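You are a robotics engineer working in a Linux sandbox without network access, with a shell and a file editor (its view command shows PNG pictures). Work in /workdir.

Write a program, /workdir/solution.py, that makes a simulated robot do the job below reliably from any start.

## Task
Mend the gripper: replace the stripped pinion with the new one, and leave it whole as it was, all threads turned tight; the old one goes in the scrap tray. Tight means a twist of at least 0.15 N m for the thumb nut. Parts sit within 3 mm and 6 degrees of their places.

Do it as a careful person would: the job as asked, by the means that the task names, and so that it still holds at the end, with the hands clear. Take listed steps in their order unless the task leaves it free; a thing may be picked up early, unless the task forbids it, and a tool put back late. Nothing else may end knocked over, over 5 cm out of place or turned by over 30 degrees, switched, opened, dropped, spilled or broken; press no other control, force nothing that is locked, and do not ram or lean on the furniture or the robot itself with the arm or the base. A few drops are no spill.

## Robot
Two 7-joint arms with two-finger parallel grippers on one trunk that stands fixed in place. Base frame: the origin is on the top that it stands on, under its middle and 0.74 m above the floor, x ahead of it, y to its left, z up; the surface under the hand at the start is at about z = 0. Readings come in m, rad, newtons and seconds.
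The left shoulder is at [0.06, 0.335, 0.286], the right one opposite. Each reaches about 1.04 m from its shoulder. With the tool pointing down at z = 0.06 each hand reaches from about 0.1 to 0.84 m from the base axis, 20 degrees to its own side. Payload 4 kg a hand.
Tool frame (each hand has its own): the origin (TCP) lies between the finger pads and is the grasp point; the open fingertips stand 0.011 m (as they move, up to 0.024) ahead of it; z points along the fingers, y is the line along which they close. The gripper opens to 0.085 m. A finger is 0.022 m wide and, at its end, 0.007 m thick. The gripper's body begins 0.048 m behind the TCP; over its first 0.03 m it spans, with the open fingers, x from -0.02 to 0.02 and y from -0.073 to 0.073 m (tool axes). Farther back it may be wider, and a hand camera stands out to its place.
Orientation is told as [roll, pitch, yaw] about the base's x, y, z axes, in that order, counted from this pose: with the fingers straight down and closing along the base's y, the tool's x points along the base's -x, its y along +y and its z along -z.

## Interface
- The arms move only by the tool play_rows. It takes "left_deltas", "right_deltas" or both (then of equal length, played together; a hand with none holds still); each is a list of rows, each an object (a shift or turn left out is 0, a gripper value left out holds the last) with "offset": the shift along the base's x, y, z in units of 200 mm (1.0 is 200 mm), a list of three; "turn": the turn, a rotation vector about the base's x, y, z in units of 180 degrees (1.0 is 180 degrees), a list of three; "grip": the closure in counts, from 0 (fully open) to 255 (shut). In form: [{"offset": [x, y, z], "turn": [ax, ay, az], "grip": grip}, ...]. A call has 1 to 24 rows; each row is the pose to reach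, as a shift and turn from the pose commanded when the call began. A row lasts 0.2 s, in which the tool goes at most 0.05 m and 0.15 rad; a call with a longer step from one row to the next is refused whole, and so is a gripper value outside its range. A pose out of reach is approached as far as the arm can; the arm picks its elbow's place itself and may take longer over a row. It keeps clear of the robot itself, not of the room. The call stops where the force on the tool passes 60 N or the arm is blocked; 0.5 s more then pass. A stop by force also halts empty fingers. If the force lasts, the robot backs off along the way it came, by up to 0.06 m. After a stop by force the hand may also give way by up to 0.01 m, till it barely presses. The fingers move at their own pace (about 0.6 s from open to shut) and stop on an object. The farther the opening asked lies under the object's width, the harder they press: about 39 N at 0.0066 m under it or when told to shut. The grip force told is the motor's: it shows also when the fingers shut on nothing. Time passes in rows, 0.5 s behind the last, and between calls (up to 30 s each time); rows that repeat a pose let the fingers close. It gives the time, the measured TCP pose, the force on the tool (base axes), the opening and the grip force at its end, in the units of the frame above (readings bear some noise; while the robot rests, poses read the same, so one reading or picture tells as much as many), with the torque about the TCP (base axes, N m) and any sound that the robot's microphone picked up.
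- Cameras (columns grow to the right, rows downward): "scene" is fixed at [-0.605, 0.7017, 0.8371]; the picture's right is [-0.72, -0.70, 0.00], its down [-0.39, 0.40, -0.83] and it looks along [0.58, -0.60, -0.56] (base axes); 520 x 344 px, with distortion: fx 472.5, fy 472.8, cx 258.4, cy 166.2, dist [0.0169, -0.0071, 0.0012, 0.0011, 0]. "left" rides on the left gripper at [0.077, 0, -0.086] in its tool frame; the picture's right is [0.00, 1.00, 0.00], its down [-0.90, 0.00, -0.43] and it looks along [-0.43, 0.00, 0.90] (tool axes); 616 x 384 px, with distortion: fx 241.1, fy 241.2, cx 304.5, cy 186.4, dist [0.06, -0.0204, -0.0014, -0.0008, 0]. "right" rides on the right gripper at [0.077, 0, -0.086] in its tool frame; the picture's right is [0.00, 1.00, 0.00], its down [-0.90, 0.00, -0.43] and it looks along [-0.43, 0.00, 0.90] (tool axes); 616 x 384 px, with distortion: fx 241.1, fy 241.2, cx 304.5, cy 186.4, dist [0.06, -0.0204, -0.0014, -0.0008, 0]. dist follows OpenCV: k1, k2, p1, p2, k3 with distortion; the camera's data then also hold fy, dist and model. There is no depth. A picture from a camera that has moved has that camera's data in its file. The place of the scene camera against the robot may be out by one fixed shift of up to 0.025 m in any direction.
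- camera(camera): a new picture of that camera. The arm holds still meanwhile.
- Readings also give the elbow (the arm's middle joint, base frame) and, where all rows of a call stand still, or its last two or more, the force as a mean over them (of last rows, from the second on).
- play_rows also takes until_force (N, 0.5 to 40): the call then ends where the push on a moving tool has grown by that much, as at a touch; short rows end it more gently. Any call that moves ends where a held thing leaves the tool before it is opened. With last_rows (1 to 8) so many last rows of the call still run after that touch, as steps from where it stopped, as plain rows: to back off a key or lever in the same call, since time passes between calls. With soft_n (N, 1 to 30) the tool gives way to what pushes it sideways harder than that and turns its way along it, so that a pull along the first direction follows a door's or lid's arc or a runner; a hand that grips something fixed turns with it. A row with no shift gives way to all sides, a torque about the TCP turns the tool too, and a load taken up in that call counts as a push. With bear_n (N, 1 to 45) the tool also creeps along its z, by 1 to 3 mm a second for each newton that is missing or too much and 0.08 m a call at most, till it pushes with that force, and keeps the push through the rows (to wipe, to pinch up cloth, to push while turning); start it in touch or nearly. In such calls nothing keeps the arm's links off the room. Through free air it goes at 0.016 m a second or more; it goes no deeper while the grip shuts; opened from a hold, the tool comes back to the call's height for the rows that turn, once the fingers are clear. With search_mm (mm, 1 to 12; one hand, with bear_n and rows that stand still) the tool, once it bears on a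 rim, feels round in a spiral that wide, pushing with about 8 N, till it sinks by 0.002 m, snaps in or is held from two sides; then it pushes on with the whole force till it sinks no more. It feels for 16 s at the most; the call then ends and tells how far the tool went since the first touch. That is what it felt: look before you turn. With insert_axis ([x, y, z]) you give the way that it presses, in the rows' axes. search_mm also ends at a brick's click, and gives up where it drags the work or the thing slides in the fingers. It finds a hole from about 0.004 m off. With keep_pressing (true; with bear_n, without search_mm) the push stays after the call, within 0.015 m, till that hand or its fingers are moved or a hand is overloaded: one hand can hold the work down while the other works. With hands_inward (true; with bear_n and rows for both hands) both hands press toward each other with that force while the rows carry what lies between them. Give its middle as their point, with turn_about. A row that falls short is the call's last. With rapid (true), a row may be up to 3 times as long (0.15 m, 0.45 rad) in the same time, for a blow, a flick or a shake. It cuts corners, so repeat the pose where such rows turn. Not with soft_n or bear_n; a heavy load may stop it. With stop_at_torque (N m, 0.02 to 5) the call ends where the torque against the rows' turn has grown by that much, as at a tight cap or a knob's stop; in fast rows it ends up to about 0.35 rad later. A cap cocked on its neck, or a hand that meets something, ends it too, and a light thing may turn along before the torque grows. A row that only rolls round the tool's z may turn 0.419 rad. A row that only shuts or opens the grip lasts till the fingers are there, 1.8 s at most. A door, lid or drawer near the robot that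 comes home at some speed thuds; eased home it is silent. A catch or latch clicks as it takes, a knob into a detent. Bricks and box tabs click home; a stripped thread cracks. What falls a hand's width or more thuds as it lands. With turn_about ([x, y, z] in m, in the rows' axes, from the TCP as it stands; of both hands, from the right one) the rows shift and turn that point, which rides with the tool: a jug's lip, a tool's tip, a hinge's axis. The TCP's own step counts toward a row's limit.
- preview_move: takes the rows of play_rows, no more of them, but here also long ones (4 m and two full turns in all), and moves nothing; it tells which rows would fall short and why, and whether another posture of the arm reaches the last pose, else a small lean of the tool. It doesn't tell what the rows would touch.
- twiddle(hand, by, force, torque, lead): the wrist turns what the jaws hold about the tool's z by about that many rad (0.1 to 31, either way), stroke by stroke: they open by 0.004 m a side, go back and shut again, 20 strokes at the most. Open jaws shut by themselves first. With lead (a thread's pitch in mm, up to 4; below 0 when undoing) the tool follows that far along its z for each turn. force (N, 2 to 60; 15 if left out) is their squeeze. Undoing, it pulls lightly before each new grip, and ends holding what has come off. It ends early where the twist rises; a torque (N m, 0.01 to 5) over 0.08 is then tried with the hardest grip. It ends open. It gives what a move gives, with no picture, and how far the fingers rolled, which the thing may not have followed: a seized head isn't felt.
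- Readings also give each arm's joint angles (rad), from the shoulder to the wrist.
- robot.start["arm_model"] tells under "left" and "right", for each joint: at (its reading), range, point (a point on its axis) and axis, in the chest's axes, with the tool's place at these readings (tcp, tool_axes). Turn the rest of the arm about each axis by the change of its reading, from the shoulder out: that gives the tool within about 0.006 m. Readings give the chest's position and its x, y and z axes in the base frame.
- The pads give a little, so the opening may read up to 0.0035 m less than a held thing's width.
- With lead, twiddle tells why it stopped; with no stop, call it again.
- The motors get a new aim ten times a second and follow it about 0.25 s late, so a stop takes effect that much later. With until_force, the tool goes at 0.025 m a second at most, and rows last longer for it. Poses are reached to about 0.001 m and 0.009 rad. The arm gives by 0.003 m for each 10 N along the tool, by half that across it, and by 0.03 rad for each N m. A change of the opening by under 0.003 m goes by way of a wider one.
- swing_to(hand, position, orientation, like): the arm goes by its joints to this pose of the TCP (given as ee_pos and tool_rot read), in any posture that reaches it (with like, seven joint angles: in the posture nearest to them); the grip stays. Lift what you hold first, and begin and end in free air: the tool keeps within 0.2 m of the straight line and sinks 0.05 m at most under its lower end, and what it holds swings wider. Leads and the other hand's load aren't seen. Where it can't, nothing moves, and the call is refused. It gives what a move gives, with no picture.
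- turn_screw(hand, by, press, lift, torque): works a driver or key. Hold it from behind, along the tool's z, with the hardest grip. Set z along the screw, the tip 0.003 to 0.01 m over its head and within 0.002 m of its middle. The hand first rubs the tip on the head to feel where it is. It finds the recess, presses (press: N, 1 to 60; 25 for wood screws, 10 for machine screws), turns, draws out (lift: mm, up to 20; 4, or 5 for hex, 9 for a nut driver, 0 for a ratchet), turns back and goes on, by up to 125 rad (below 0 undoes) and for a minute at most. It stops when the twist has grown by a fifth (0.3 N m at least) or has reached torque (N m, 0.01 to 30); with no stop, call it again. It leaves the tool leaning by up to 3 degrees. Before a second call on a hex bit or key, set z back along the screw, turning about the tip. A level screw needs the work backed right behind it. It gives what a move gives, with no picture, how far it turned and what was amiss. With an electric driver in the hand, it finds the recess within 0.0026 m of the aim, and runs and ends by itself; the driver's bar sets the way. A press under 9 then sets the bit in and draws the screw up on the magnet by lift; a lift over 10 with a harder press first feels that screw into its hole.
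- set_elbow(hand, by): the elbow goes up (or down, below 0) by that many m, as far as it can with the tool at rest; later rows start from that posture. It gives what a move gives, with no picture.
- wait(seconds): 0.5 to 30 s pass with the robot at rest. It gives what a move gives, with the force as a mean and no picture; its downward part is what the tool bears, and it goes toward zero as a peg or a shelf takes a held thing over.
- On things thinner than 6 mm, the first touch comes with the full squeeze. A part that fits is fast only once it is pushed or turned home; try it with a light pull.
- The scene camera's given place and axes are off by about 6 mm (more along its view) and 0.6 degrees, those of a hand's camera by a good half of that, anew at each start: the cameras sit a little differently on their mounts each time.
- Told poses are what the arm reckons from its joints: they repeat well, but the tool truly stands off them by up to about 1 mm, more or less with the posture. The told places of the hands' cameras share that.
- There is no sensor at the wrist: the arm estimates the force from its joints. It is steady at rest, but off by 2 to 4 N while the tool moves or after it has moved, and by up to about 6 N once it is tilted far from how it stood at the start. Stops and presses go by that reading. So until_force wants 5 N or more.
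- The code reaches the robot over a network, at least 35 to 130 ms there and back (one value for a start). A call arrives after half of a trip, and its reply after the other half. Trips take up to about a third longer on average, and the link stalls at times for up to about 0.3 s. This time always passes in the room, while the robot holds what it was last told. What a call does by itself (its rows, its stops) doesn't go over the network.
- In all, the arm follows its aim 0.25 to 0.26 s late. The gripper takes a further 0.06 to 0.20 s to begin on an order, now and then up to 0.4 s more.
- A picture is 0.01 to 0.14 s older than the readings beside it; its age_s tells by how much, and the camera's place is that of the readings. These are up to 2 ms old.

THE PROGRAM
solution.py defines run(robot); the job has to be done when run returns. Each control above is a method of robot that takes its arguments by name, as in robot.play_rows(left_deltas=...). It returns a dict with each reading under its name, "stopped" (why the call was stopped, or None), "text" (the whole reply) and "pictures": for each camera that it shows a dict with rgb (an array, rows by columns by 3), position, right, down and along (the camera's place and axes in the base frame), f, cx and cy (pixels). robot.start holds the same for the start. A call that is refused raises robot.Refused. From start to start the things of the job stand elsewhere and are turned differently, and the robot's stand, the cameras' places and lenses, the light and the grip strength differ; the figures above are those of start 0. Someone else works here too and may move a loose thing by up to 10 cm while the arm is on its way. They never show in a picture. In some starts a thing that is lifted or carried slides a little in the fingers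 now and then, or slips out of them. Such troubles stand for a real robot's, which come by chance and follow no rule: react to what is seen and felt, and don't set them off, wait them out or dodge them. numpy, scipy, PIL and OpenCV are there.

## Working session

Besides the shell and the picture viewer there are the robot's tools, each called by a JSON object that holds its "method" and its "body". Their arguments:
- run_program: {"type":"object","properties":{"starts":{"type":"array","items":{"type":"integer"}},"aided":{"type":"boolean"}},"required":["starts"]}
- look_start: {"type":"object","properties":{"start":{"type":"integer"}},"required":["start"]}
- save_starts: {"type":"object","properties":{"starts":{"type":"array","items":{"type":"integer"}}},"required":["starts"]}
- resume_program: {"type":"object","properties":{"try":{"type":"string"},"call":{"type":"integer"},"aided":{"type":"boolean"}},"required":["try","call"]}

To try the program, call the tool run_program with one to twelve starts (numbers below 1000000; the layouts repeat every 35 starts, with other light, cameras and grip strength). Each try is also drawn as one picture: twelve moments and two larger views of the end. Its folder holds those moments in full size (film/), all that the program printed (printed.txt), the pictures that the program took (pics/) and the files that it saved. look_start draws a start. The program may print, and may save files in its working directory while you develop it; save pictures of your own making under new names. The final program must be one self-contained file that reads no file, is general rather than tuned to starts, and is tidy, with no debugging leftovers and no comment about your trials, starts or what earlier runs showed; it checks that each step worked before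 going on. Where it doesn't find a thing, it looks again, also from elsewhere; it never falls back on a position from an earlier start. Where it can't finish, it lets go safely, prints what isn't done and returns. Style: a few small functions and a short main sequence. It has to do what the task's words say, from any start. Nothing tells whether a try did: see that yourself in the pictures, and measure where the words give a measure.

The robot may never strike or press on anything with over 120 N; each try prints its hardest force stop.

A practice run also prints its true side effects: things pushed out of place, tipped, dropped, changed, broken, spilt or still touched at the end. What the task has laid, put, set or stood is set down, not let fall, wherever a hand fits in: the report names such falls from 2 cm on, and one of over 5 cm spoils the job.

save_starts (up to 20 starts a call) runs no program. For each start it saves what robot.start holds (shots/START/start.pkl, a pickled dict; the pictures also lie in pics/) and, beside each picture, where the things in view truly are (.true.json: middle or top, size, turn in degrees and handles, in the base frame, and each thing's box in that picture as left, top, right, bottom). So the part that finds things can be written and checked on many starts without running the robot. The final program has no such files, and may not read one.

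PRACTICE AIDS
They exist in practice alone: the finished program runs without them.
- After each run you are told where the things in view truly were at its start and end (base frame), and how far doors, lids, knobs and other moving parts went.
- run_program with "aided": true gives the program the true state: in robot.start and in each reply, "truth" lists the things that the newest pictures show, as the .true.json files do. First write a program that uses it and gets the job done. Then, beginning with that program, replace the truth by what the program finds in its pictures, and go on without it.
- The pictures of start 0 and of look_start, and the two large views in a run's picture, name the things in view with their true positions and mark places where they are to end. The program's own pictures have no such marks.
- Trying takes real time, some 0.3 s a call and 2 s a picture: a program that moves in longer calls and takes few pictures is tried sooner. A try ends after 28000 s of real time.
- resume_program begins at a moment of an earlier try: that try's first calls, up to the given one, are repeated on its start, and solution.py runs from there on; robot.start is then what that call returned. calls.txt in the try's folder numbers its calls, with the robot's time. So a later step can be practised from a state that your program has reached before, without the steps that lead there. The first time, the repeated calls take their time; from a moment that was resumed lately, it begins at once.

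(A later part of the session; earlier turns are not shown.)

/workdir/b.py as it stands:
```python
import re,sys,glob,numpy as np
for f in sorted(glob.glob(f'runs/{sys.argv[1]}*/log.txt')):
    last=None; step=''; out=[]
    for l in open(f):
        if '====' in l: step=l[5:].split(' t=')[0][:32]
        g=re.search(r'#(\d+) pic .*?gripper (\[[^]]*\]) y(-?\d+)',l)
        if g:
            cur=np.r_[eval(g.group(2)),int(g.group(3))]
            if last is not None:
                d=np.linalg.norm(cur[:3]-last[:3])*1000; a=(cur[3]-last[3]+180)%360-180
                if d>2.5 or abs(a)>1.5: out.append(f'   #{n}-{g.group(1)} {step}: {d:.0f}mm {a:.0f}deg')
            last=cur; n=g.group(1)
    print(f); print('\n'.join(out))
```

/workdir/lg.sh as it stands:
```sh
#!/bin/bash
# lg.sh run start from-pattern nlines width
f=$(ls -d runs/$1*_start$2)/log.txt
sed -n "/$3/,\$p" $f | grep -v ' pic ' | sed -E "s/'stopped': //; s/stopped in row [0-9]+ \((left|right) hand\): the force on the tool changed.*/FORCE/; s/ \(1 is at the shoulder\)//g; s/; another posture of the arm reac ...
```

{"method": "run_program", "body": {"starts": [18,19,21,27,15,22,25,28,32,0,1,2], "aided": true}}

```text
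start 18: the program ran to its end; ended at 1046 s after 593 calls; force stops 0; side effects: none; picture: runs/034_start18/film.png
truly, at the start (base frame, m): gripper body middle [0.178, -0.168, 0.025], turned -65.0 degrees; short rack finger middle [0.131, -0.211, 0.025], turned -65.0 degrees; long rack finger middle [0.132, -0.168, 0.025], turned -65.0 degrees; new pinion middle [0.208, -0.394, 0.012], turned -127.0 degrees; window cover middle [0.172, -0.171, 0.036], turned -65.0 degrees; thumb nut middle [0.161, -0.146, 0.047], turned -65.0 degrees; thumb nut middle [0.183, -0.195, 0.047], turned -65.0 degrees; stripped pinion middle [0.172, -0.171, 0.032], turned -65.0 degrees; scrap tray top [0.151, 0.077, 0.004], turned -82.0 degrees; leaflet middle [0.47, -0.184, 0.133], turned -84.0 degrees; scrap tray middle [0.151, 0.077, 0.015], turned -82.0 degrees; hex key set middle [0.504, -0.74, 0.014], turned 115.0 degrees
truly, at the end (base frame, m): gripper body middle [0.181, -0.169, 0.025], turned -66.0 degrees; short rack finger middle [0.133, -0.211, 0.025], turned -67.0 degrees; long rack finger middle [0.135, -0.168, 0.025], turned -66.0 degrees; new pinion middle [0.175, -0.172, 0.032], turned -68.0 degrees; window cover middle [0.175, -0.171, 0.035], turned -66.0 degrees; thumb nut middle [0.164, -0.147, 0.047], turned -150.0 degrees; thumb nut middle [0.186, -0.197, 0.047], turned 122.0 degrees; stripped pinion middle [0.151, 0.077, 0.016], turned -29.0 degrees; scrap tray top [0.151, 0.077, 0.004], turned -82.0 degrees; leaflet middle [0.47, -0.184, 0.133], turned -84.0 degrees; scrap tray middle [0.151, 0.077, 0.015], turned -82.0 degrees
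The gripper is mended.
t 1046.0 cpu 24

start 19: the program ran to its end; ended at 1085 s after 593 calls; force stops 0; side effects: none; picture: runs/034_start19/film.png
truly, at the start (base frame, m): gripper body middle [0.211, -0.135, 0.025], turned -47.0 degrees; short rack finger middle [0.18, -0.19, 0.025], turned -47.0 degrees; long rack finger middle [0.167, -0.148, 0.025], turned -47.0 degrees; new pinion middle [0.029, -0.131, 0.012], turned -6.0 degrees; window cover middle [0.206, -0.139, 0.036], turned -47.0 degrees; thumb nut middle [0.188, -0.119, 0.047], turned -47.0 degrees; thumb nut middle [0.225, -0.159, 0.047], turned -47.0 degrees; stripped pinion middle [0.206, -0.139, 0.032], turned -47.0 degrees; leaflet middle [0.463, -0.058, 0.133], turned -87.0 degrees; hex key set middle [0.504, -0.64, 0.014], turned 115.0 degrees
truly, at the end (base frame, m): gripper body middle [0.211, -0.132, 0.025], turned -49.0 degrees; short rack finger middle [0.178, -0.186, 0.025], turned -49.0 degrees; long rack finger middle [0.167, -0.145, 0.025], turned -49.0 degrees; new pinion middle [0.206, -0.136, 0.032], turned 71.0 degrees; window cover middle [0.206, -0.136, 0.035], turned -49.0 degrees; thumb nut middle [0.188, -0.116, 0.047], turned -148.0 degrees; thumb nut middle [0.224, -0.157, 0.047], turned 167.0 degrees; stripped pinion middle [0.191, 0.215, 0.016], turned -60.0 degrees; scrap tray top [0.191, 0.215, 0.004], turned -124.0 degrees; leaflet middle [0.463, -0.058, 0.133], turned -87.0 degrees
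The gripper is mended.
t 1085.3 cpu 27

start 21: the program ran to its end; ended at 1204 s after 637 calls; force stops 0; side effects: none; picture: runs/034_start21/film.png
truly, at the start (base frame, m): gripper body middle [0.158, 0.167, 0.025], turned 95.0 degrees; short rack finger middle [0.217, 0.191, 0.025], turned 95.0 degrees; long rack finger middle [0.201, 0.15, 0.025], turned 95.0 degrees; new pinion middle [0.012, 0.1, 0.012], turned 61.0 degrees; window cover middle [0.164, 0.167, 0.036], turned 95.0 degrees; thumb nut middle [0.166, 0.14, 0.047], turned 95.0 degrees; thumb nut middle [0.162, 0.194, 0.047], turned 95.0 degrees; stripped pinion middle [0.164, 0.167, 0.032], turned 95.0 degrees; scrap tray top [0.164, -0.095, 0.004], turned 85.0 degrees; scrap tray middle [0.164, -0.095, 0.015], turned 85.0 degrees
truly, at the end (base frame, m): gripper body middle [0.152, 0.169, 0.025], turned 93.0 degrees; short rack finger middle [0.211, 0.191, 0.025], turned 92.0 degrees; long rack finger middle [0.194, 0.152, 0.025], turned 93.0 degrees; new pinion middle [0.158, 0.17, 0.032], turned 90.0 degrees; window cover middle [0.159, 0.169, 0.035], turned 93.0 degrees; thumb nut middle [0.16, 0.143, 0.047], turned 27.0 degrees; thumb nut middle [0.157, 0.197, 0.047], turned -94.0 degrees; stripped pinion middle [0.164, -0.095, 0.016], turned 91.0 degrees; scrap tray top [0.164, -0.095, 0.004], turned 85.0 degrees; scrap tray middle [0.164, -0.095, 0.015], turned 85.0 degrees
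Setback: the fingers missed the new pinion
The gripper is mended.
t 1204.2 cpu 24

start 27: the program ran to its end; ended at 1052 s after 586 calls; force stops 0; side effects: none; picture: runs/034_start27/film.png
truly, at the start (base frame, m): gripper body middle [0.181, 0.122, 0.025], turned 150.0 degrees; short rack finger middle [0.194, 0.184, 0.025], turned 150.0 degrees; long rack finger middle [0.219, 0.148, 0.025], turned 150.0 degrees; new pinion middle [-0.042, 0.31, 0.012], turned -3.0 degrees; window cover middle [0.184, 0.127, 0.036], turned 150.0 degrees; thumb nut middle [0.208, 0.114, 0.047], turned 150.0 degrees; thumb nut middle [0.161, 0.141, 0.047], turned 150.0 degrees; stripped pinion middle [0.184, 0.127, 0.032], turned 150.0 degrees; scrap tray top [0.206, -0.074, 0.004], turned 101.0 degrees; scrap tray middle [0.206, -0.074, 0.015], turned 101.0 degrees
truly, at the end (base frame, m): gripper body middle [0.181, 0.121, 0.025], turned 151.0 degrees; short rack finger middle [0.194, 0.183, 0.025], turned 150.0 degrees; long rack finger middle [0.218, 0.148, 0.025], turned 151.0 degrees; new pinion middle [0.184, 0.127, 0.032], turned -30.0 degrees; window cover middle [0.184, 0.128, 0.035], turned 151.0 degrees; thumb nut middle [0.207, 0.114, 0.047], turned 13.0 degrees; thumb nut middle [0.16, 0.14, 0.047], turned 26.0 degrees; stripped pinion middle [0.205, -0.073, 0.016], turned 30.0 degrees; scrap tray top [0.206, -0.074, 0.004], turned 101.0 degrees; scrap tray middle [0.206, -0.074, 0.015], turned 101.0 degrees
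Setback: the new pinion slipped out of the fingers
The gripper is mended.
t 1052.4 cpu 26

start 15: the program ran to its end; ended at 1160 s after 625 calls; force stops 0; side effects: none; picture: runs/034_start15/film.png
truly, at the start (base frame, m): gripper body middle [0.172, -0.093, 0.025], turned -123.0 degrees; short rack finger middle [0.11, -0.077, 0.025], turned -123.0 degrees; long rack finger middle [0.147, -0.054, 0.025], turned -123.0 degrees; new pinion middle [0.068, -0.223, 0.012], turned 31.0 degrees; window cover middle [0.166, -0.09, 0.036], turned -123.0 degrees; thumb nut middle [0.181, -0.067, 0.047], turned -123.0 degrees; thumb nut middle [0.152, -0.112, 0.047], turned -123.0 degrees; stripped pinion middle [0.166, -0.09, 0.032], turned -123.0 degrees; scrap tray top [0.136, 0.105, 0.004], turned 168.0 degrees; leaflet middle [0.401, 0.088, 0.133], turned -88.0 degrees; hex key set middle [0.504, -0.54, 0.014], turned 115.0 degrees
truly, at the end (base frame, m): gripper body middle [0.18, -0.094, 0.025], turned -118.0 degrees; short rack finger middle [0.117, -0.082, 0.025], turned -119.0 degrees; long rack finger middle [0.152, -0.057, 0.025], turned -118.0 degrees; new pinion middle [0.174, -0.091, 0.032], turned 62.0 degrees; window cover middle [0.174, -0.091, 0.035], turned -118.0 degrees; thumb nut middle [0.186, -0.067, 0.047], turned -132.0 degrees; thumb nut middle [0.161, -0.115, 0.047], turned 138.0 degrees; stripped pinion middle [0.138, 0.105, 0.016], turned -29.0 degrees; scrap tray top [0.136, 0.105, 0.004], turned 168.0 degrees; leaflet middle [0.401, 0.088, 0.133], turned -88.0 degrees; scrap tray middle [0.136, 0.105, 0.015], turned 168.0 degrees
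The gripper is mended.
t 1159.5 cpu 33

start 22: the program ran to its end; ended at 6175 s after 2772 calls; force stops 0; side effects: none; picture: runs/034_start22/film.png
truly, at the start (base frame, m): gripper body middle [0.132, -0.148, 0.025], turned -99.0 degrees; short rack finger middle [0.069, -0.157, 0.025], turned -99.0 degrees; long rack finger middle [0.094, -0.122, 0.025], turned -99.0 degrees; new pinion middle [0.279, -0.244, 0.012], turned 178.0 degrees; window cover middle [0.126, -0.147, 0.036], turned -99.0 degrees; thumb nut middle [0.13, -0.12, 0.047], turned -99.0 degrees; thumb nut middle [0.121, -0.173, 0.047], turned -99.0 degrees; stripped pinion middle [0.126, -0.147, 0.032], turned -99.0 degrees; scrap tray top [0.22, 0.179, 0.004], turned -82.0 degrees; leaflet middle [0.437, -0.094, 0.133], turned -82.0 degrees; hex key set middle [0.504, -0.64, 0.014], turned 115.0 degrees
truly, at the end (base frame, m): gripper body middle [0.13, -0.148, 0.025], turned -98.0 degrees; short rack finger middle [0.068, -0.158, 0.025], turned -98.0 degrees; long rack finger middle [0.092, -0.124, 0.025], turned -98.0 degrees; new pinion middle [0.279, -0.244, 0.012], turned 178.0 degrees; window cover middle [0.16, -0.153, 0.045], turned -98.0 degrees; thumb nut middle [0.204, -0.036, 0.007], turned 142.0 degrees; thumb nut middle [0.204, -0.228, 0.007], turned 174.0 degrees; stripped pinion middle [0.124, -0.147, 0.032], turned -103.0 degrees; scrap tray top [0.22, 0.179, 0.004], turned -82.0 degrees
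Setback: the cover slipped out of the fingers
Setback: the cover could not be made out
Setback: the cover could not be made out
Setback: the cover could not be made out
Setback: the cover could not be made out
Not done: take off the cover; put the old pinion in the scrap tray; fit the new pinion; put the cover back; screw the first thumb nut tight; screw the second thumb nut tight; look at the work
t 6174.9 cpu 476

start 25: the program ran to its end; ended at 1090 s after 617 calls; force stops 0; side effects: none; picture: runs/034_start25/film.png
truly, at the start (base frame, m): gripper body middle [0.175, 0.077, 0.025], turned -109.0 degrees; short rack finger middle [0.111, 0.078, 0.025], turned -109.0 degrees; long rack finger middle [0.142, 0.109, 0.025], turned -109.0 degrees; new pinion middle [-0.097, 0.12, 0.012], turned -90.0 degrees; window cover middle [0.169, 0.079, 0.036], turned -109.0 degrees; thumb nut middle [0.178, 0.104, 0.047], turned -109.0 degrees; thumb nut middle [0.16, 0.053, 0.047], turned -109.0 degrees; stripped pinion middle [0.169, 0.079, 0.032], turned -109.0 degrees; scrap tray top [0.39, 0.416, 0.004], turned -159.0 degrees; leaflet middle [0.459, 0.022, 0.133], turned -141.0 degrees; scrap tray middle [0.39, 0.416, 0.015], turned -159.0 degrees
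truly, at the end (base frame, m): gripper body middle [0.173, 0.073, 0.025], turned -108.0 degrees; short rack finger middle [0.111, 0.078, 0.025], turned -109.0 degrees; long rack finger middle [0.138, 0.1, 0.025], turned -107.0 degrees; new pinion middle [0.167, 0.075, 0.032], turned -153.0 degrees; window cover middle [0.167, 0.075, 0.035], turned -108.0 degrees; thumb nut middle [0.175, 0.101, 0.047], turned -167.0 degrees; thumb nut middle [0.159, 0.05, 0.047], turned 166.0 degrees; stripped pinion middle [0.392, 0.415, 0.016], turned 179.0 degrees; scrap tray top [0.39, 0.416, 0.004], turned -159.0 degrees; leaflet middle [0.459, 0.022, 0.133], turned -141.0 degrees
Setback: the new pinion has slid in the fingers
The gripper is mended.
t 1089.6 cpu 29

start 28: the program ran to its end; ended at 1085 s after 592 calls; force stops 0; side effects: none; picture: runs/034_start28/film.png
truly, at the start (base frame, m): gripper body middle [0.16, 0.021, 0.025], turned 119.0 degrees; short rack finger middle [0.204, 0.068, 0.025], turned 119.0 degrees; long rack finger middle [0.206, 0.024, 0.025], turned 119.0 degrees; new pinion middle [0.191, 0.253, 0.012], turned -174.0 degrees; window cover middle [0.166, 0.024, 0.036], turned 119.0 degrees; thumb nut middle [0.179, 0.001, 0.047], turned 119.0 degrees; thumb nut middle [0.153, 0.048, 0.047], turned 119.0 degrees; stripped pinion middle [0.166, 0.024, 0.032], turned 119.0 degrees; scrap tray top [0.036, -0.162, 0.004], turned 100.0 degrees
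truly, at the end (base frame, m): gripper body middle [0.158, 0.019, 0.025], turned 118.0 degrees; short rack finger middle [0.202, 0.063, 0.025], turned 117.0 degrees; long rack finger middle [0.203, 0.02, 0.025], turned 118.0 degrees; new pinion middle [0.163, 0.021, 0.032], turned -154.0 degrees; window cover middle [0.163, 0.021, 0.035], turned 117.0 degrees; thumb nut middle [0.176, -0.002, 0.047], turned -48.0 degrees; thumb nut middle [0.151, 0.045, 0.047], turned -19.0 degrees; stripped pinion middle [0.037, -0.161, 0.016], turned -29.0 degrees; scrap tray top [0.036, -0.162, 0.004], turned 100.0 degrees; scrap tray middle [0.036, -0.162, 0.015], turned 100.0 degrees
The gripper is mended.
t 1085.2 cpu 26

start 32: the program ran to its end; ended at 1008 s after 559 calls; force stops 0; side effects: none; picture: runs/034_start32/film.png
truly, at the start (base frame, m): gripper body middle [0.344, 0.335, 0.025], turned -119.0 degrees; short rack finger middle [0.282, 0.347, 0.025], turned -119.0 degrees; long rack finger middle [0.317, 0.372, 0.025], turned -119.0 degrees; new pinion middle [0.267, 0.208, 0.012], turned 157.0 degrees; window cover middle [0.339, 0.338, 0.036], turned -119.0 degrees; thumb nut middle [0.352, 0.362, 0.047], turned -119.0 degrees; thumb nut middle [0.326, 0.315, 0.047], turned -119.0 degrees; stripped pinion middle [0.339, 0.338, 0.032], turned -119.0 degrees; scrap tray top [0.451, 0.549, 0.004], turned -129.0 degrees; leaflet middle [0.565, 0.184, 0.133], turned -141.0 degrees; scrap tray middle [0.451, 0.549, 0.015], turned -129.0 degrees
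truly, at the end (base frame, m): gripper body middle [0.348, 0.336, 0.025], turned -119.0 degrees; short rack finger middle [0.286, 0.348, 0.025], turned -119.0 degrees; long rack finger middle [0.321, 0.373, 0.025], turned -119.0 degrees; new pinion middle [0.343, 0.339, 0.032], turned -59.0 degrees; window cover middle [0.342, 0.34, 0.035], turned -119.0 degrees; thumb nut middle [0.355, 0.363, 0.047], turned 116.0 degrees; thumb nut middle [0.329, 0.316, 0.047], turned 89.0 degrees; stripped pinion middle [0.452, 0.55, 0.016], turned -150.0 degrees; scrap tray top [0.451, 0.549, 0.004], turned -129.0 degrees; leaflet middle [0.565, 0.184, 0.133], turned -141.0 degrees; hex key set middle [0.186, -0.314, 0.014], turned 70.0 degrees
The gripper is mended.
t 1008.2 cpu 21

start 0: the program ran to its end; ended at 1088 s after 610 calls; force stops 0; side effects: none; picture: runs/034_start0/film.png
truly, at the start (base frame, m): gripper body middle [0.207, -0.061, 0.025], turned -78.0 degrees; short rack finger middle [0.151, -0.093, 0.025], turned -78.0 degrees; long rack finger middle [0.162, -0.05, 0.025], turned -78.0 degrees; new pinion middle [0.154, -0.287, 0.012], turned 72.0 degrees; window cover middle [0.2, -0.062, 0.036], turned -78.0 degrees; thumb nut middle [0.195, -0.036, 0.047], turned -78.0 degrees; thumb nut middle [0.206, -0.089, 0.047], turned -78.0 degrees; stripped pinion middle [0.2, -0.062, 0.032], turned -78.0 degrees; scrap tray top [0.02, 0.184, 0.004], turned -87.0 degrees; leaflet middle [0.46, -0.137, 0.133], turned -84.0 degrees; calculator middle [0.483, 0.45, 0.01], turned -98.0 degrees
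truly, at the end (base frame, m): gripper body middle [0.211, -0.055, 0.025], turned -79.0 degrees; short rack finger middle [0.155, -0.085, 0.025], turned -79.0 degrees; long rack finger middle [0.167, -0.044, 0.025], turned -79.0 degrees; new pinion middle [0.205, -0.056, 0.032], turned 69.0 degrees; window cover middle [0.206, -0.056, 0.035], turned -79.0 degrees; thumb nut middle [0.2, -0.03, 0.047], turned -167.0 degrees; thumb nut middle [0.21, -0.083, 0.047], turned -142.0 degrees; stripped pinion middle [0.021, 0.182, 0.016], turned -148.0 degrees; scrap tray top [0.02, 0.184, 0.004], turned -87.0 degrees; leaflet middle [0.46, -0.137, 0.133], turned -84.0 degrees
The gripper is mended.
t 1088.0 cpu 30

start 1: the program ran to its end; ended at 1033 s after 570 calls; force stops 0; side effects: none; picture: runs/034_start1/film.png
truly, at the start (base frame, m): gripper body middle [0.146, -0.136, 0.025], turned -125.0 degrees; short rack finger middle [0.085, -0.117, 0.025], turned -125.0 degrees; long rack finger middle [0.123, -0.096, 0.025], turned -125.0 degrees; new pinion middle [0.234, -0.378, 0.012], turned -138.0 degrees; window cover middle [0.141, -0.133, 0.036], turned -125.0 degrees; thumb nut middle [0.156, -0.11, 0.047], turned -125.0 degrees; thumb nut middle [0.125, -0.155, 0.047], turned -125.0 degrees; stripped pinion middle [0.141, -0.133, 0.032], turned -125.0 degrees; scrap tray top [0.153, 0.062, 0.004], turned -78.0 degrees; leaflet middle [0.436, -0.194, 0.133], turned -77.0 degrees; scrap tray middle [0.153, 0.062, 0.015], turned -78.0 degrees; hex key set middle [0.504, -0.64, 0.014], turned 115.0 degrees
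truly, at the end (base frame, m): gripper body middle [0.149, -0.14, 0.025], turned -125.0 degrees; short rack finger middle [0.088, -0.122, 0.025], turned -125.0 degrees; long rack finger middle [0.126, -0.101, 0.025], turned -125.0 degrees; new pinion middle [0.143, -0.137, 0.032], turned 145.0 degrees; window cover middle [0.143, -0.137, 0.035], turned -125.0 degrees; thumb nut middle [0.159, -0.114, 0.047], turned -154.0 degrees; thumb nut middle [0.128, -0.159, 0.047], turned -167.0 degrees; stripped pinion middle [0.155, 0.061, 0.016], turned -30.0 degrees; scrap tray top [0.153, 0.062, 0.004], turned -78.0 degrees; scrap tray middle [0.153, 0.062, 0.015], turned -78.0 degrees; leaflet middle [0.436, -0.194, 0.133], turned -77.0 degrees
The gripper is mended.
t 1032.8 cpu 23

start 2: the program ran to its end; ended at 1010 s after 578 calls; force stops 0; side effects: none; picture: runs/034_start2/film.png
truly, at the start (base frame, m): gripper body middle [0.279, 0.457, 0.025], turned -179.0 degrees; short rack finger middle [0.259, 0.518, 0.025], turned -179.0 degrees; long rack finger middle [0.298, 0.499, 0.025], turned -179.0 degrees; new pinion middle [0.267, 0.247, 0.012], turned -9.0 degrees; window cover middle [0.279, 0.464, 0.036], turned -179.0 degrees; thumb nut middle [0.306, 0.464, 0.047], turned -179.0 degrees; thumb nut middle [0.252, 0.463, 0.047], turned -179.0 degrees; stripped pinion middle [0.279, 0.464, 0.032], turned -179.0 degrees; scrap tray top [0.601, 0.442, 0.004], turned -103.0 degrees; leaflet middle [0.459, 0.094, 0.133], turned -144.0 degrees; scrap tray middle [0.601, 0.442, 0.015], turned -103.0 degrees
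truly, at the end (base frame, m): gripper body middle [0.278, 0.456, 0.025], turned -174.0 degrees; short rack finger middle [0.251, 0.514, 0.025], turned -173.0 degrees; long rack finger middle [0.292, 0.499, 0.025], turned -174.0 degrees; new pinion middle [0.277, 0.462, 0.032], turned 96.0 degrees; window cover middle [0.277, 0.462, 0.035], turned -174.0 degrees; thumb nut middle [0.304, 0.465, 0.047], turned 149.0 degrees; thumb nut middle [0.25, 0.459, 0.047], turned 143.0 degrees; stripped pinion middle [0.602, 0.443, 0.016], turned -150.0 degrees; scrap tray top [0.601, 0.442, 0.004], turned -103.0 degrees; hex key set middle [0.186, -0.314, 0.014], turned 70.0 degrees
The gripper is mended.
t 1010.3 cpu 21
```

```bash
cd /workdir; ./lg.sh 034 22 'take off the cover' 70 190; grep -m3 -A0 "window c.*T[0-9]" runs/034_start22/log.txt | cut -c1-420; python3 b.py 034 | head -70; grep -c leant runs/034*/log.txt
```

```text
==== take off the cover t=468.3 cpu=14 fitter=left
  #223 t47.0 l  p[.1315,-.1138,.1149] r[-.004,.004,1.416] w.0356 g0 F[-.8,-1.4,.2] Mz.07 q7 .044 e.64 
     spot gripper [ .1265 -.1472  .    ] -> [ .1268 -.1473  .    ] -98.5
  #225 t471.3 l  p[.1315,-.1142,.1152] r[-.002,.002,1.419] w.0516 g0 F[-.6,-2.3,.5] Mz.07 q7 .044 e.63 
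  #227 t472.2 l  p[.1269,-.1473,.0937] r[.0,-.002,1.419] w.0516 g0 F[-.7,-.9,.7] Mz.09 q7 .021 e.61 
  #229 t473.1 l  p[.1267,-.1471,.0844] r[.0,.0,1.426] w.052 g0 F[-.8,-1.3,1.4] Mz.14 q7 .009 e.61 
  #230 t475.1 l {'until_force': 6} p[.1268,-.1474,.0551] r[-.002,.0,1.428] w.052 g0 F[-.3,-.5,4.3] Mz.12 q7 -.012 e.59 
  #231 t476.6 l  p[.1265,-.1479,.056] r[-.002,.002,1.424] w.046 g36 F[-.7,-1.8,6.6] Mz.04 q7 -.01 e.59 
  #232 t478.2 l  p[.1268,-.1478,.0824] r[-.002,.0,1.424] w.0348 g0 F[-1.9,-1.1,.4] Mz.07 q7 .007 e.61 
==== SETBACK the cover slipped out of the fingers t=478.2 cpu=14 fitter=left
  #233 t479.4 l  p[.1268,-.1478,.0824] r[-.002,.0,1.424] w.0423 g0 F[-1.7,-.5,.6] Mz.12 q7 .007 e.61 
  #234 t48.3 l  p[.1276,-.1474,.1099] r[-.002,.0,1.426] w.0423 g0 F[-.5,-1.1,.1] Mz-.01 q7 .026 e.62 
  #236 t482.8 l  p[.1269,-.1472,.1999] r[-.002,.0,.508] w.0428 g0 F[-1.2,-1.9,.7] Mz-.01 q7 .862 e.64 
  #239 t483.9 l  p[.1268,-.1472,.1995] r[-.002,.0,.51] w.0423 g0 F[-1.8,-1.7,.6] Mz-.05 q7 .859 e.64 
  #241 t485.7 l  p[.1268,-.1472,.1995] r[-.002,.0,.51] w.0624 g0 F[-1.6,-2.0,.1] Mz-.05 q7 .859 e.64 
  #243 t487.8 l  p[.1348,-.1488,.113] r[.002,.002,1.409] w.0628 g0 F[-1.3,-2.0,1.1] Mz.06 q7 .058 e.62 
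  #244 t49.9 l {'until_force': 6} p[.135,-.1484,.0584] r[.0,.001,1.405] w.0624 g0 F[-1.7,.0,1.4] Mz.14 q7 .024 e.59 {"FORCE
  #245 t491.7 l  p[.1353,-.1484,.0606] r[.002,.001,1.407] w.0628 g0 F[.3,-.9,.9] Mz.1 q7 .026 e.60 
  #246 t492.9 l  p[.1321,-.1497,.067] r[.0,.003,1.402] w.0252 g35 F[-4.6,1.0,13.5] Mz.01 q7 .026 e.60 
  #247 t494.5 l  p[.1321,-.1497,.0674] r[.002,.005,1.402] w.062 g0 F[-.2,-1.1,1.7] Mz.07 q7 .03 e.60 
  #248 t495.7 l  p[.1349,-.1485,.1033] r[.003,.002,1.407] w.062 g0 F[-1.0,-2.0,1.0] Mz.04 q7 .056 e.61 
  #250 t497.8 l  p[.1275,-.1479,.2003] r[.0,-.002,.508] w.062 g0 F[-.5,-1.1,.6] Mz-.06 q7 .859 e.63 
  #253 t50.9 l  p[.1267,-.1471,.3305] r[.002,.0,1.707] w.062 g0 F[-.7,-1.0,.7] Mz.02 q7 -.143 e.67 
  #255 t502.1 l  p[.1275,-.1473,.3701] r[.002,.002,1.707] w.062 g0 F[-.2,-1.1,.2] Mz.06 q7 -.134 e.67 
  #256 t504.6 swing l  p[.1966,.1632,.4199] r[.0,.002,2.244] w.062 g0 F[-1.0,-1.1,.7] Mz.08 q7 .016 e.69 
  #259 t508.2 swing l  p[.2962,.324,.4214] r[.005,.002,3.073] w.062 g0 F[-1.0,-1.7,1.0] Mz.08 q7 .042 e.70 
  #260 t511.0 swing l  p[.2448,.5156,.4213] r[.002,-.003,-2.378] w.062 g0 F[-.1,-1.6,.7] Mz.03 q7 .014 e.70 
  #261 t514.0 swing l  p[.051,.6148,.4199] r[.004,.002,-1.543] w.062 g0 F[-.4,-2.0,1.3] Mz.05 q7 -.002 e.71 
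  #262 t516.8 swing r  p[.2481,-.5181,.4214] r[.0,.0,2.37] w.0853 g0 F[-.5,-.2,-.1] Mz-.07 q7 .007 e.70 
  #263 t519.6 swing r  p[.3003,-.3196,.4213] r[.002,.0,-3.081] w.0853 g0 F[.1,.0,-.8] Mz-.02 q7 .016 e.70 
  #264 t522.4 swing r  p[.1961,-.1629,.4201] r[.0,.004,-2.241] w.0853 g0 F[.4,-.4,.3] Mz-.03 q7 .014 e.70 
  #267 t525.9 swing r  p[.2964,-.3221,.4213] r[.003,.003,-3.075] w.0853 g0 F[-.4,1.2,-.3] Mz.01 q7 .026 e.70 
  #268 t528.7 swing r  p[.2445,-.5157,.4212] r[.0,.0,2.374] w.0853 g0 F[-1.0,.4,-.8] Mz-.09 q7 .014 e.70 
  #269 t531.6 swing r  p[.0516,-.6154,.4198] r[-.002,.0,1.541] w.0853 g0 F[-.5,.5,-.5] Mz-.15 q7 .007 e.71 
  #270 t535.0 swing l  p[.2888,.4623,.4209] r[.003,.0,-2.641] w.062 g0 F[-1.0,-.9,1.6] Mz.17 q7 .019 e.70 
  #271 t538.4 swing l  p[.2593,.1998,.4203] r[.003,.002,2.541] w.062 g0 F[-1.4,-1.0,1.8] Mz.04 q7 .023 e.70 
  #272 t541.8 swing l  p[.0317,.117,.4201] r[-.005,.002,1.444] w.062 g0 F[-1.3,-1.3,.8] Mz.0 q7 .014 e.69 
  #275 t543.5 swing l  p[.0416,.1865,.4203] r[.002,.002,1.445] w.062 g0 F[-1.6,-2.0,1.8] Mz.16 q7 .049 e.67 
  #276 t546.9 swing l  p[.2191,.227,.4246] r[-.002,.0,2.543] w.062 g0 F[-1.0,-1.9,1.2] Mz.06 q7 .016 e.69 
  #277 t55.4 swing l  p[.2666,.4484,.425] r[.002,-.003,-2.641] w.062 g0 F[-.7,-1.1,1.2] Mz-.08 q7 .014 e.70 
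  #278 t554.0 swing l  p[.0516,.6149,.4203] r[.004,.0,-1.547] w.062 g0 F[-.7,-2.1,.9] Mz-.01 q7 .003 e.71 
  #279 t557.5 swing r  p[.2913,-.4618,.4211] r[.001,.0,2.641] w.0853 g0 F[.5,.2,.9] Mz.01 q7 .019 e.70 
  #280 t561.0 swing r  p[.2598,-.1988,.4212] r[.002,.0,-2.541] w.0853 g0 F[-.2,-.2,-.8] Mz-.08 q7 .026 e.70 
  #281 t564.5 swing r  p[.0314,-.1173,.42] r[.005,.002,-1.44] w.0853 g0 F[.3,-.2,-.2] Mz-.02 q7 .019 e.69 
  #284 t566.2 swing r  p[.0407,-.1862,.42] r[.003,.004,-1.441] w.0853 g0 F[-.5,.7,.0] Mz-.1 q7 .035 e.67 
  #285 t569.6 swing r  p[.219,-.227,.4242] r[-.002,-.004,-2.536] w.0853 g0 F[-.6,.1,.4] Mz-.09 q7 .024 e.69 
  #286 t573.1 swing r  p[.2668,-.4485,.4241] r[-.005,.0,2.644] w.0853 g0 F[.3,.6,1.0] Mz.0 q7 .023 e.70 
  #287 t576.7 swing r  p[.0513,-.6154,.4199] r[.0,.0,1.541] w.0853 g0 F[-.3,.6,-.4] Mz-.06 q7 -.005 e.71 
  #288 t579.7 swing l  p[.2348,.5161,.4216] r[.007,-.003,-2.342] w.062 g0 F[-.6,-1.2,.5] Mz.07 q7 .019 e.70 
  #289 t582.3 swing l  p[.2799,.3346,.4199] r[-.004,.002,-3.138] w.062 g0 F[-.7,-2.1,1.0] Mz.14 q7 .016 e.70 
  #292 t585.5 swing l  p[.2319,.5167,.4208] r[.0,-.002,-2.342] w.062 g0 F[-.6,-2.0,1.0] Mz.06 q7 .021 e.70 
  #293 t588.4 swing l  p[.0516,.6143,.42] r[.004,.003,-1.539] w.062 g0 F[-.2,-1.5,1.0] Mz-.01 q7 -.007 e.71 
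  #294 t591.3 swing r  p[.2343,-.5167,.4207] r[.0,.001,2.34] w.0853 g0 F[.7,-.6,.0] Mz-.02 q7 .01 e.70 
  #295 t594.0 swing r  p[.2799,-.3344,.4198] r[.002,.002,3.14] w.0853 g0 F[-1.0,.2,-.4] Mz-.2 q7 .017 e.70 
  #298 t597.2 swing r  p[.2317,-.5166,.4209] r[.002,-.004,2.341] w.0853 g0 F[.4,-.3,-.3] Mz.01 q7 .017 e.70 
  #299 t60.0 swing r  p[.0511,-.6147,.4198] r[.0,.0,1.541] w.0853 g0 F[.3,.7,.2] Mz-.01 q7 .0 e.71 
  #300 t603.5 swing l  p[.2655,.4758,.4242] r[.016,.002,-2.562] w.062 g0 F[-2.0,-2.8,.7] Mz-.03 q7 .049 e.70 
  #301 t606.5 swing l  p[.2562,.2478,.4256] r[.019,.009,2.691] w.062 g0 F[-.4,-1.9,.9] Mz.06 q7 .091 e.69 
  #302 t609.6 swing l  p[.0826,.1545,.4245] r[.012,.007,1.665] w.062 g0 F[-.8,-2.0,.4] Mz-.01 q7 .126 e.68 
  #303 t612.6 swing l  p[-.0603,.2451,.4198] r[.0,-.002,.642] w.062 g0 F[-1.0,-1.7,.1] Mz.01 q7 .171 e.67 
  #304 t613.8 swing l  p[-.1164,.2035,.4197] r[.0,-.005,.642] w.062 g0 F[.4,-1.9,1.3] Mz-.04 q7 .117 e.69 
  #307 t615.6 swing l  p[-.0603,.2463,.4196] r[.001,.003,.634] w.062 g0 F[.0,-1.7,1.3] Mz.04 q7 .173 e.67 
  #308 t618.6 swing l  p[.0803,.1546,.424] r[.005,.004,1.66] w.062 g0 F[-1.1,-1.5,.8] Mz.04 q7 .113 e.68 
  #309 t621.9 swing l  p[.254,.2462,.4252] r[.014,.002,2.683] w.062 g0 F[-.9,-2.1,1.4] Mz.0 q7 .098 e.69 
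  #310 t625.0 swing l  p[.2654,.4725,.4243] r[.005,-.004,-2.565] w.062 g0 F[-1.2,-2.0,.3] Mz.12 q7 .04 e.70 
  #311 t628.2 swing l  p[.0516,.615,.4202] r[.0,-.003,-1.54] w.062 g0 F[-.7,-1.3,.7] Mz.06 q7 -.005 e.71 
  #312 t631.5 swing r  p[.2659,-.4749,.4243] r[-.012,.005,2.566] w.0853 g0 F[.3,.0,-.8] Mz.0 q7 .054 e.70 
  #313 t634.6 swing r  p[.2563,-.2475,.4254] r[-.01,.0,-2.684] w.0853 g0 F[-1.4,-.7,-.7] Mz-.07 q7 .093 e.69 
  #314 t637.8 swing r  p[.0817,-.1546,.4241] r[-.011,.003,-1.667] w.0853 g0 F[.7,-.2,-.1] Mz-.08 q7 .12 e.68 
  #315 t64.8 swing r  p[-.06,-.2449,.4199] r[.0,.005,-.639] w.0853 g0 F[.1,.1,-.6] Mz-.01 q7 .175 e.67 
  #113 pic left gripper [0.133, -0.148, 0.025] y-99 short ra[0.07, -0.157, 0.025] y-99 long rac[0.095, -0.122, 0.025] y-99 new pini[0.279, -0.244, 0.012] y178 window c[0.126, -0.147, 0.036] y-99 thumb nu[0.131, -0.12, 0.065] y142 T1 thumb nu[0.122, -0.174, 0.047] y-99 stripped[0.126, -0.147, 0.032] y-99 scrap tr[0.22, 0.179, 0.015] y-82
--
  #237 pic left gripper [0.134, -0.148, 0.025] y-98 short ra[0.071, -0.158, 0.025] y-98 long rac[0.095, -0.123, 0.025] y-98 new pini[0.279, -0.244, 0.012] y178 window c[0.137, -0.149, 0.047] y-98 T39 thumb nu[0.204, -0.036, 0.007] y142 thumb nu[0.204, -0.228, 0.007] y174 stripped[0.127, -0.147, 0.032] y-98 scrap tr[0.22, 0.179, 0.015] y-82
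--
  #240 pic left gripper [0.134, -0.148, 0.025] y-98 short ra[0.071, -0.158, 0.025] y-98 long rac[0.095, -0.123, 0.025] y-98 new pini[0.279, -0.244, 0.012] y178 window c[0.137, -0.149, 0.047] y-98 T39 thumb nu[0.204, -0.036, 0.007] y142 thumb nu[0.204, -0.228, 0.007] y174 stripped[0.127, -0.147, 0.032] y-98 scrap tr[0.22, 0.179, 0.015] y-82
runs/034_start0/log.txt
   #497-572 screw the second thumb nut tight: 1mm -2deg
runs/034_start1/log.txt

runs/034_start15/log.txt
   #25-112 take off the first thumb nut: 2mm 5deg
runs/034_start18/log.txt

runs/034_start19/log.txt
   #348-423 screw the first thumb nut tight: 1mm -2deg
runs/034_start2/log.txt
   #125-212 take off the second thumb nut: 2mm 5deg
runs/034_start21/log.txt
   #501-606 screw the second thumb nut tight: 2mm -2deg
runs/034_start22/log.txt
   #1507-1525 SETBACK the cover could not be m: 4mm 0deg
runs/034_start25/log.txt
   #25-112 take off the first thumb nut: 1mm 2deg
   #126-213 take off the second thumb nut: 2mm 2deg
   #379-454 screw the first thumb nut tight: 3mm -4deg
runs/034_start27/log.txt
   #473-548 screw the second thumb nut tight: 0mm -2deg
runs/034_start28/log.txt
   #347-422 screw the first thumb nut tight: 0mm -3deg
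runs/034_start32/log.txt
   #23-110 take off the first thumb nut: 3mm 4deg
   #439-514 screw the second thumb nut tight: 1mm -4deg
runs/034_start0/log.txt:0
runs/034_start1/log.txt:0
runs/034_start15/log.txt:0
runs/034_start18/log.txt:0
runs/034_start19/log.txt:0
runs/034_start2/log.txt:0
runs/034_start21/log.txt:0
runs/034_start22/log.txt:0
runs/034_start25/log.txt:0
runs/034_start27/log.txt:0
runs/034_start28/log.txt:0
runs/034_start32/log.txt:0
```

View /workdir/runs/034_start22/film.png

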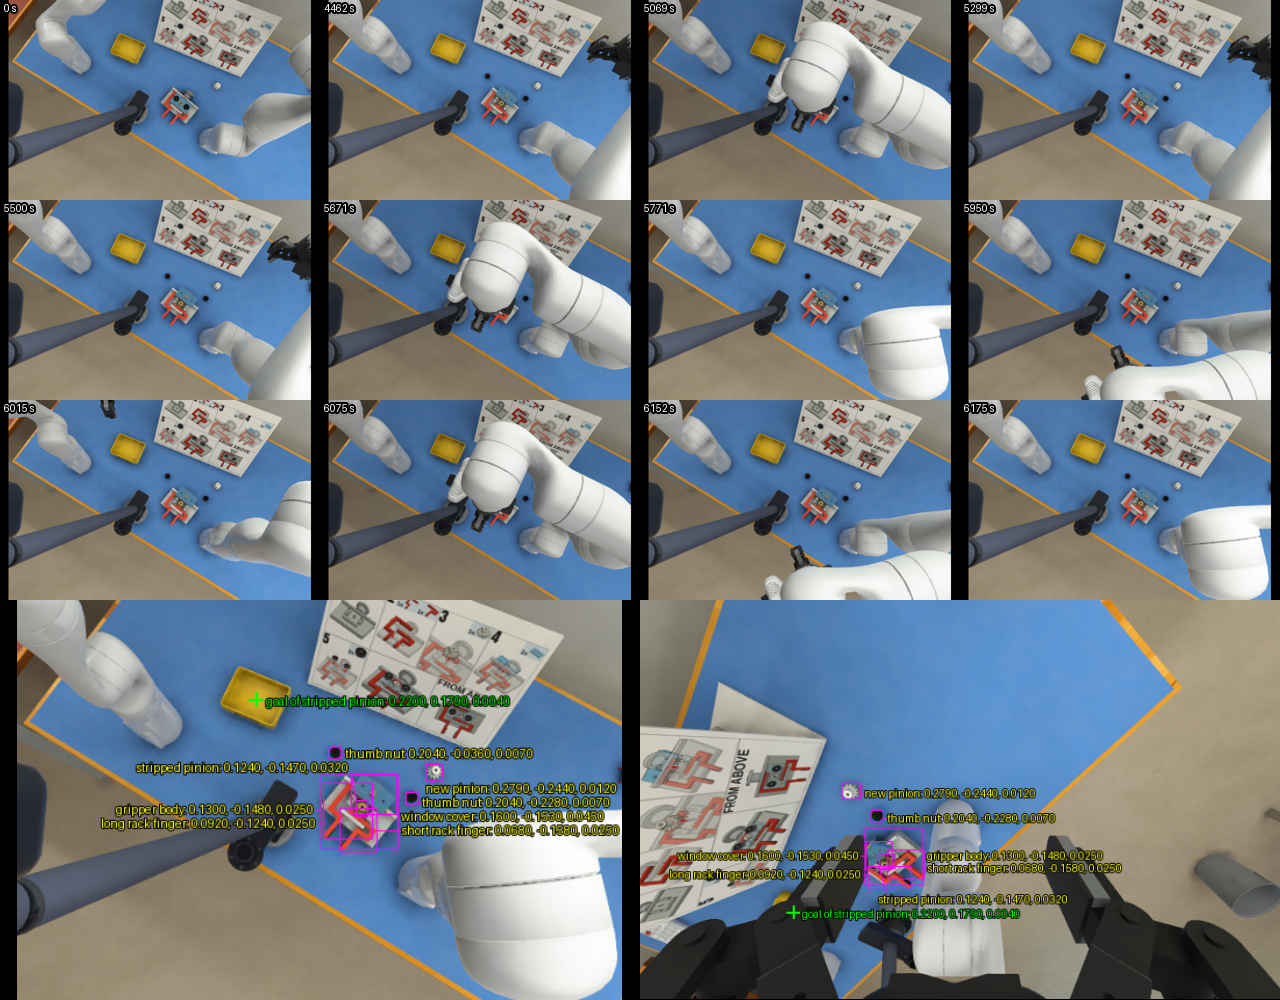

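```bash
cd /workdir && grep -n -B14 -A3 SETBACK runs/034_start21/log.txt | sed -E 's/gripper \[.*new pini/new pini/; s/window c.*//' | cut -c1-200; echo; grep -n -B22 -A22 SETBACK runs/034_start25/log.txt | sed -E 's/gripper \[.*new pini/new pini/; s/window c.*//' | cut -c1-200
```

```text
293-==== fit the new pinion t=596.6 cpu=15 fitter=right
294-  #295 t598.9 play_ r  p[0.1646, 0.1366, 0.1151] r[0.004, -0.002, -1.48] w0.03 g0 F[-0.3, -1.0, 0.6] Mz0.08 q7 0.061 e0.62 
295-  #296 pic right new pini[0.012, 0.1, 0.012] y61 
296-     spot gripper [0.1619 0.1692 0.    ] -> [0.1617 0.1688 0.    ] 95.2
297-  #297 t602.7 play_ r  p[0.1647, 0.1362, 0.115] r[0.004, 0.0, -1.48] w0.04 g0 F[0.6, -0.6, 1.1] Mz0.02 q7 0.061 e0.62 
298-  #299 t604.5 play_ r  p[-0.0007, 0.1177, 0.1154] r[0.0, -0.249, -1.044] w0.04 g0 F[0.3, -1.4, 0.9] Mz0.12 q7 0.044 e0.59 
299-  #300 pic right new pini[0.012, 0.1, 0.012] y61 
300-     spot new pinion [0.0107 0.0989 0.    ] -> [0.0108 0.1004 0.    ] 0.8
301-  #301 t605.7 play_ r  p[0.0037, 0.1116, 0.0811] r[-0.002, -0.249, -1.035] w0.04 g0 F[0.9, -0.1, 1.6] Mz0.12 q7 0.03 e0.58 
302-  #302 pic right new pini[0.026, 0.094, 0.012] y64 
303-     spot new pinion [0.0108 0.1004 0.    ] -> [0.0122 0.1    0.    ] 1.1
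304-  #303 t607.1 play_ r  p[0.0072, 0.1087, 0.0662] r[-0.002, -0.248, -1.026] w0.04 g0 F[1.1, -0.9, -0.7] Mz0.11 q7 0.028 e0.58 
305-  #304 t609.0 play_ r {'until_force': 6} p[0.0112, 0.1016, 0.0375] r[-0.002, -0.248, -1.026] w0.04 g0 F[0.9, -0.7, 1.7] Mz0.15 q7 0.007 e0.57 
306-  #305 t610.2 play_ r  p[0.0113, 0.1015, 0.0375] r[-0.002, -0.248, -1.026] w0.0 g24 F[0.3, -0.3, 0.8] Mz0.17 q7 0.007 e0.57 
307:==== SETBACK the fingers missed the new pinion t=610.2 cpu=18 fitter=right
308-  #306 t611.3 play_ r  p[0.0113, 0.1015, 0.0375] r[-0.002, -0.248, -1.026] w0.0081 g0 F[0.4, -0.4, 1.0] Mz0.19 q7 0.007 e0.57 
309-  #307 t612.7 play_ r  p[0.0038, 0.1149, 0.0958] r[-0.002, -0.246, -1.026] w0.0081 g0 F[2.6, -1.7, -1.1] Mz-0.21 q7 0.047 e0.59 
310-  #309 t614.5 play_ r  p[0.1652, 0.1364, 0.1149] r[-0.002, -0.002, -1.484] w0.0081 g0 F[0.6, 0.3, 0.4] Mz0.09 q7 0.059 e0.62 

289-  #289 t553.7 play_ r  p[-0.0984, 0.1203, 0.0805] r[0.001, 0.0, -2.101] w0.0395 g0 F[2.2, -0.9, 2.8] Mz-0.02 q7 -1.119 e0.61 
290-  #290 pic right new pini[-0.075, 0.119, 0.013] y-90 T3 
291-     spot new pinion [-0.0977  0.1204  0.    ] -> [-0.088   0.1197  0.    ] -0.6
292-  #291 t555.1 play_ r  p[-0.0977, 0.1199, 0.1102] r[0.001, 0.002, -2.101] w0.0395 g0 F[1.6, -0.4, 0.7] Mz-0.09 q7 -1.101 e0.62 
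293-  #292 t556.0 play_ r  p[-0.0979, 0.1201, 0.11] r[0.001, 0.002, -2.101] w0.0395 g0 F[1.4, -0.4, 0.8] Mz-0.12 q7 -1.1 e0.62 
294-  #294 t556.9 play_ r  p[-0.0881, 0.1195, 0.115] r[0.001, 0.0, -2.101] w0.0395 g0 F[0.9, 0.4, -0.4] Mz-0.07 q7 -1.079 e0.63 
295-  #295 pic right new pini[-0.013, 0.112, 0.012] y-75 
296-     spot new pinion [-0.088   0.1197  0.    ] -> [-0.014   0.1123  0.    ] -14.7
297-  #296 t558.2 play_ r  p[-0.0882, 0.1197, 0.1151] r[0.001, 0.002, -2.101] w0.0395 g0 F[1.3, 0.5, -0.4] Mz-0.06 q7 -1.079 e0.63 
298-  #298 t561.0 play_ r  p[-0.0139, 0.1123, 0.1158] r[0.0, -0.002, -0.775] w0.0395 g0 F[0.2, -0.3, 1.1] Mz-0.23 q7 0.148 e0.62 
299-  #299 pic right new pini[-0.013, 0.112, 0.012] y-75 
300-     spot new pinion [-0.014   0.1123  0.    ] -> [-0.014   0.1116  0.    ] -14.5
301-  #300 t562.2 play_ r  p[-0.0137, 0.1113, 0.0808] r[-0.002, -0.003, -0.777] w0.0395 g0 F[1.5, -0.7, 1.6] Mz-0.06 q7 0.105 e0.60 
302-  #301 pic right new pini[-0.013, 0.112, 0.012] y-75 
303-     spot new pinion [-0.014   0.1116  0.    ] -> [-0.014   0.1119  0.    ] -14.7
304-  #302 t563.3 play_ r  p[-0.014, 0.1119, 0.0652] r[0.0, -0.002, -0.777] w0.0395 g0 F[1.1, 0.0, 1.9] Mz-0.09 q7 0.086 e0.59 
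305-  #303 t565.1 play_ r {'until_force': 6} p[-0.0144, 0.1119, 0.0354] r[0.0, -0.002, -0.777] w0.0395 g0 F[1.6, 0.8, 2.1] Mz0.15 q7 0.051 e0.58 
306-  #304 t566.3 play_ r  p[-0.0143, 0.1123, 0.0358] r[0.0, -0.002, -0.777] w0.0179 g39 F[1.6, 1.2, 1.8] Mz-0.03 q7 0.051 e0.58 
307-  #305 t567.6 play_ r  p[-0.0143, 0.1121, 0.0965] r[0.0, -0.002, -0.777] w0.0171 g38 F[1.5, -0.4, 0.9] Mz-0.23 q7 0.126 e0.61 
308-  #307 t570.1 play_ r  p[0.1683, 0.0768, 0.0958] r[-0.002, 0.004, -1.833] w0.0171 g38 F[-0.6, -1.3, 2.4] Mz-0.17 q7 -0.312 e0.64 
309-  #308 pic right new pini[0.168, 0.076, 0.073] y-149 
310-     in hand [-0.8  0.  -0. ] -0.22
311:==== SETBACK the new pinion has slid in the fingers t=570.1 cpu=22 fitter=right
312-  #309 t571.2 play_ r  p[0.1679, 0.0768, 0.0956] r[-0.002, 0.002, -1.831] w0.0171 g39 F[-0.3, -1.2, 2.7] Mz-0.18 q7 -0.312 e0.64 
313-  #311 t574.4 play_ r  p[0.2847, 0.1086, 0.0955] r[-0.002, -0.002, -2.88] w0.0171 g39 F[-0.1, 0.6, 2.6] Mz-0.01 q7 -0.932 e0.62 
314-  #312 t575.2 play_ r  p[0.2839, 0.1085, 0.0658] r[-0.002, -0.002, -2.878] w0.0171 g39 F[1.0, -0.6, 2.0] Mz-0.07 q7 -0.939 e0.60 
315-  #313 t577.6 play_ r {'until_force': 6} p[0.284, 0.1082, 0.035] r[-0.002, -0.002, -2.878] w0.0171 g39 F[1.5, 0.1, 1.5] Mz-0.12 q7 -0.942 e0.59 {'stopped': "stopped in row 8 (right hand): the forc
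316-  #314 t578.8 play_ r  p[0.284, 0.1081, 0.0349] r[-0.002, -0.002, -2.878] w0.0305 g0 F[1.9, 0.4, 0.8] Mz-0.05 q7 -0.942 e0.59 
317-  #315 t580.0 play_ r  p[0.2842, 0.1079, 0.095] r[-0.002, -0.002, -2.878] w0.0305 g0 F[0.2, -0.4, 1.3] Mz-0.15 q7 -0.927 e0.61 
318-  #317 t582.5 play_ r  p[0.159, 0.0442, 0.1154] r[0.007, 0.005, -1.835] w0.0305 g0 F[2.1, 0.3, 1.9] Mz-0.1 q7 -0.319 e0.66 
319-  #318 pic right new pini[0.283, 0.108, 0.012] y151 
320-     spot gripper [0.1681 0.0764 0.    ] -> [0.1681 0.0762 0.    ] -105.0
321-  #319 t583.8 play_ r  p[0.1593, 0.0444, 0.1154] r[0.005, 0.005, -1.838] w0.0403 g0 F[2.2, -0.1, 1.8] Mz-0.03 q7 -0.319 e0.66 
322-  #321 t586.3 play_ r  p[0.2844, 0.1083, 0.115] r[0.002, -0.003, -2.881] w0.0403 g0 F[0.5, -1.0, 2.9] Mz-0.19 q7 -0.923 e0.62 
323-  #322 pic right new pini[0.283, 0.108, 0.012] y151 
324-     spot new pinion [0.284 0.108 0.   ] -> [0.2833 0.108  0.    ] -178.8
325-  #323 t587.6 play_ r  p[0.2829, 0.108, 0.0806] r[0.0, -0.002, -3.124] w0.0403 g0 F[0.8, -0.4, 1.2] Mz0.08 q7 -1.127 e0.61 
326-  #324 pic right new pini[0.283, 0.108, 0.012] y151 
327-     spot new pinion [0.2833 0.108  0.    ] -> [0.2835 0.1081 0.    ] -178.6
328-  #325 t588.7 play_ r  p[0.2836, 0.1078, 0.0656] r[-0.002, -0.002, -3.114] w0.0403 g0 F[1.9, -0.5, 3.2] Mz-0.12 q7 -1.119 e0.60 
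329-  #326 t590.5 play_ r {'until_force': 6} p[0.2835, 0.1076, 0.0355] r[-0.002, -0.002, -3.114] w0.0403 g0 F[2.3, -1.3, 2.8] Mz-0.03 q7 -1.121 e0.59 
330-  #327 t591.7 play_ r  p[0.2835, 0.1075, 0.0356] r[-0.002, -0.002, -3.114] w0.0179 g39 F[2.2, -0.8, 2.3] Mz-0.09 q7 -1.121 e0.59 
331-  #328 t593.1 play_ r  p[0.284, 0.1082, 0.0964] r[-0.002, -0.002, -3.114] w0.0179 g39 F[1.2, -0.5, 0.9] Mz-0.42 q7 -1.112 e0.62 
332-  #330 t596.0 play_ r  p[0.1677, 0.0765, 0.0954] r[-0.004, 0.004, -1.831] w0.0179 g39 F[1.1, 0.3, 1.2] Mz-0.01 q7 -0.314 e0.64 
333-  #331 pic right new pini[0.168, 0.076, 0.072] y-135 
```

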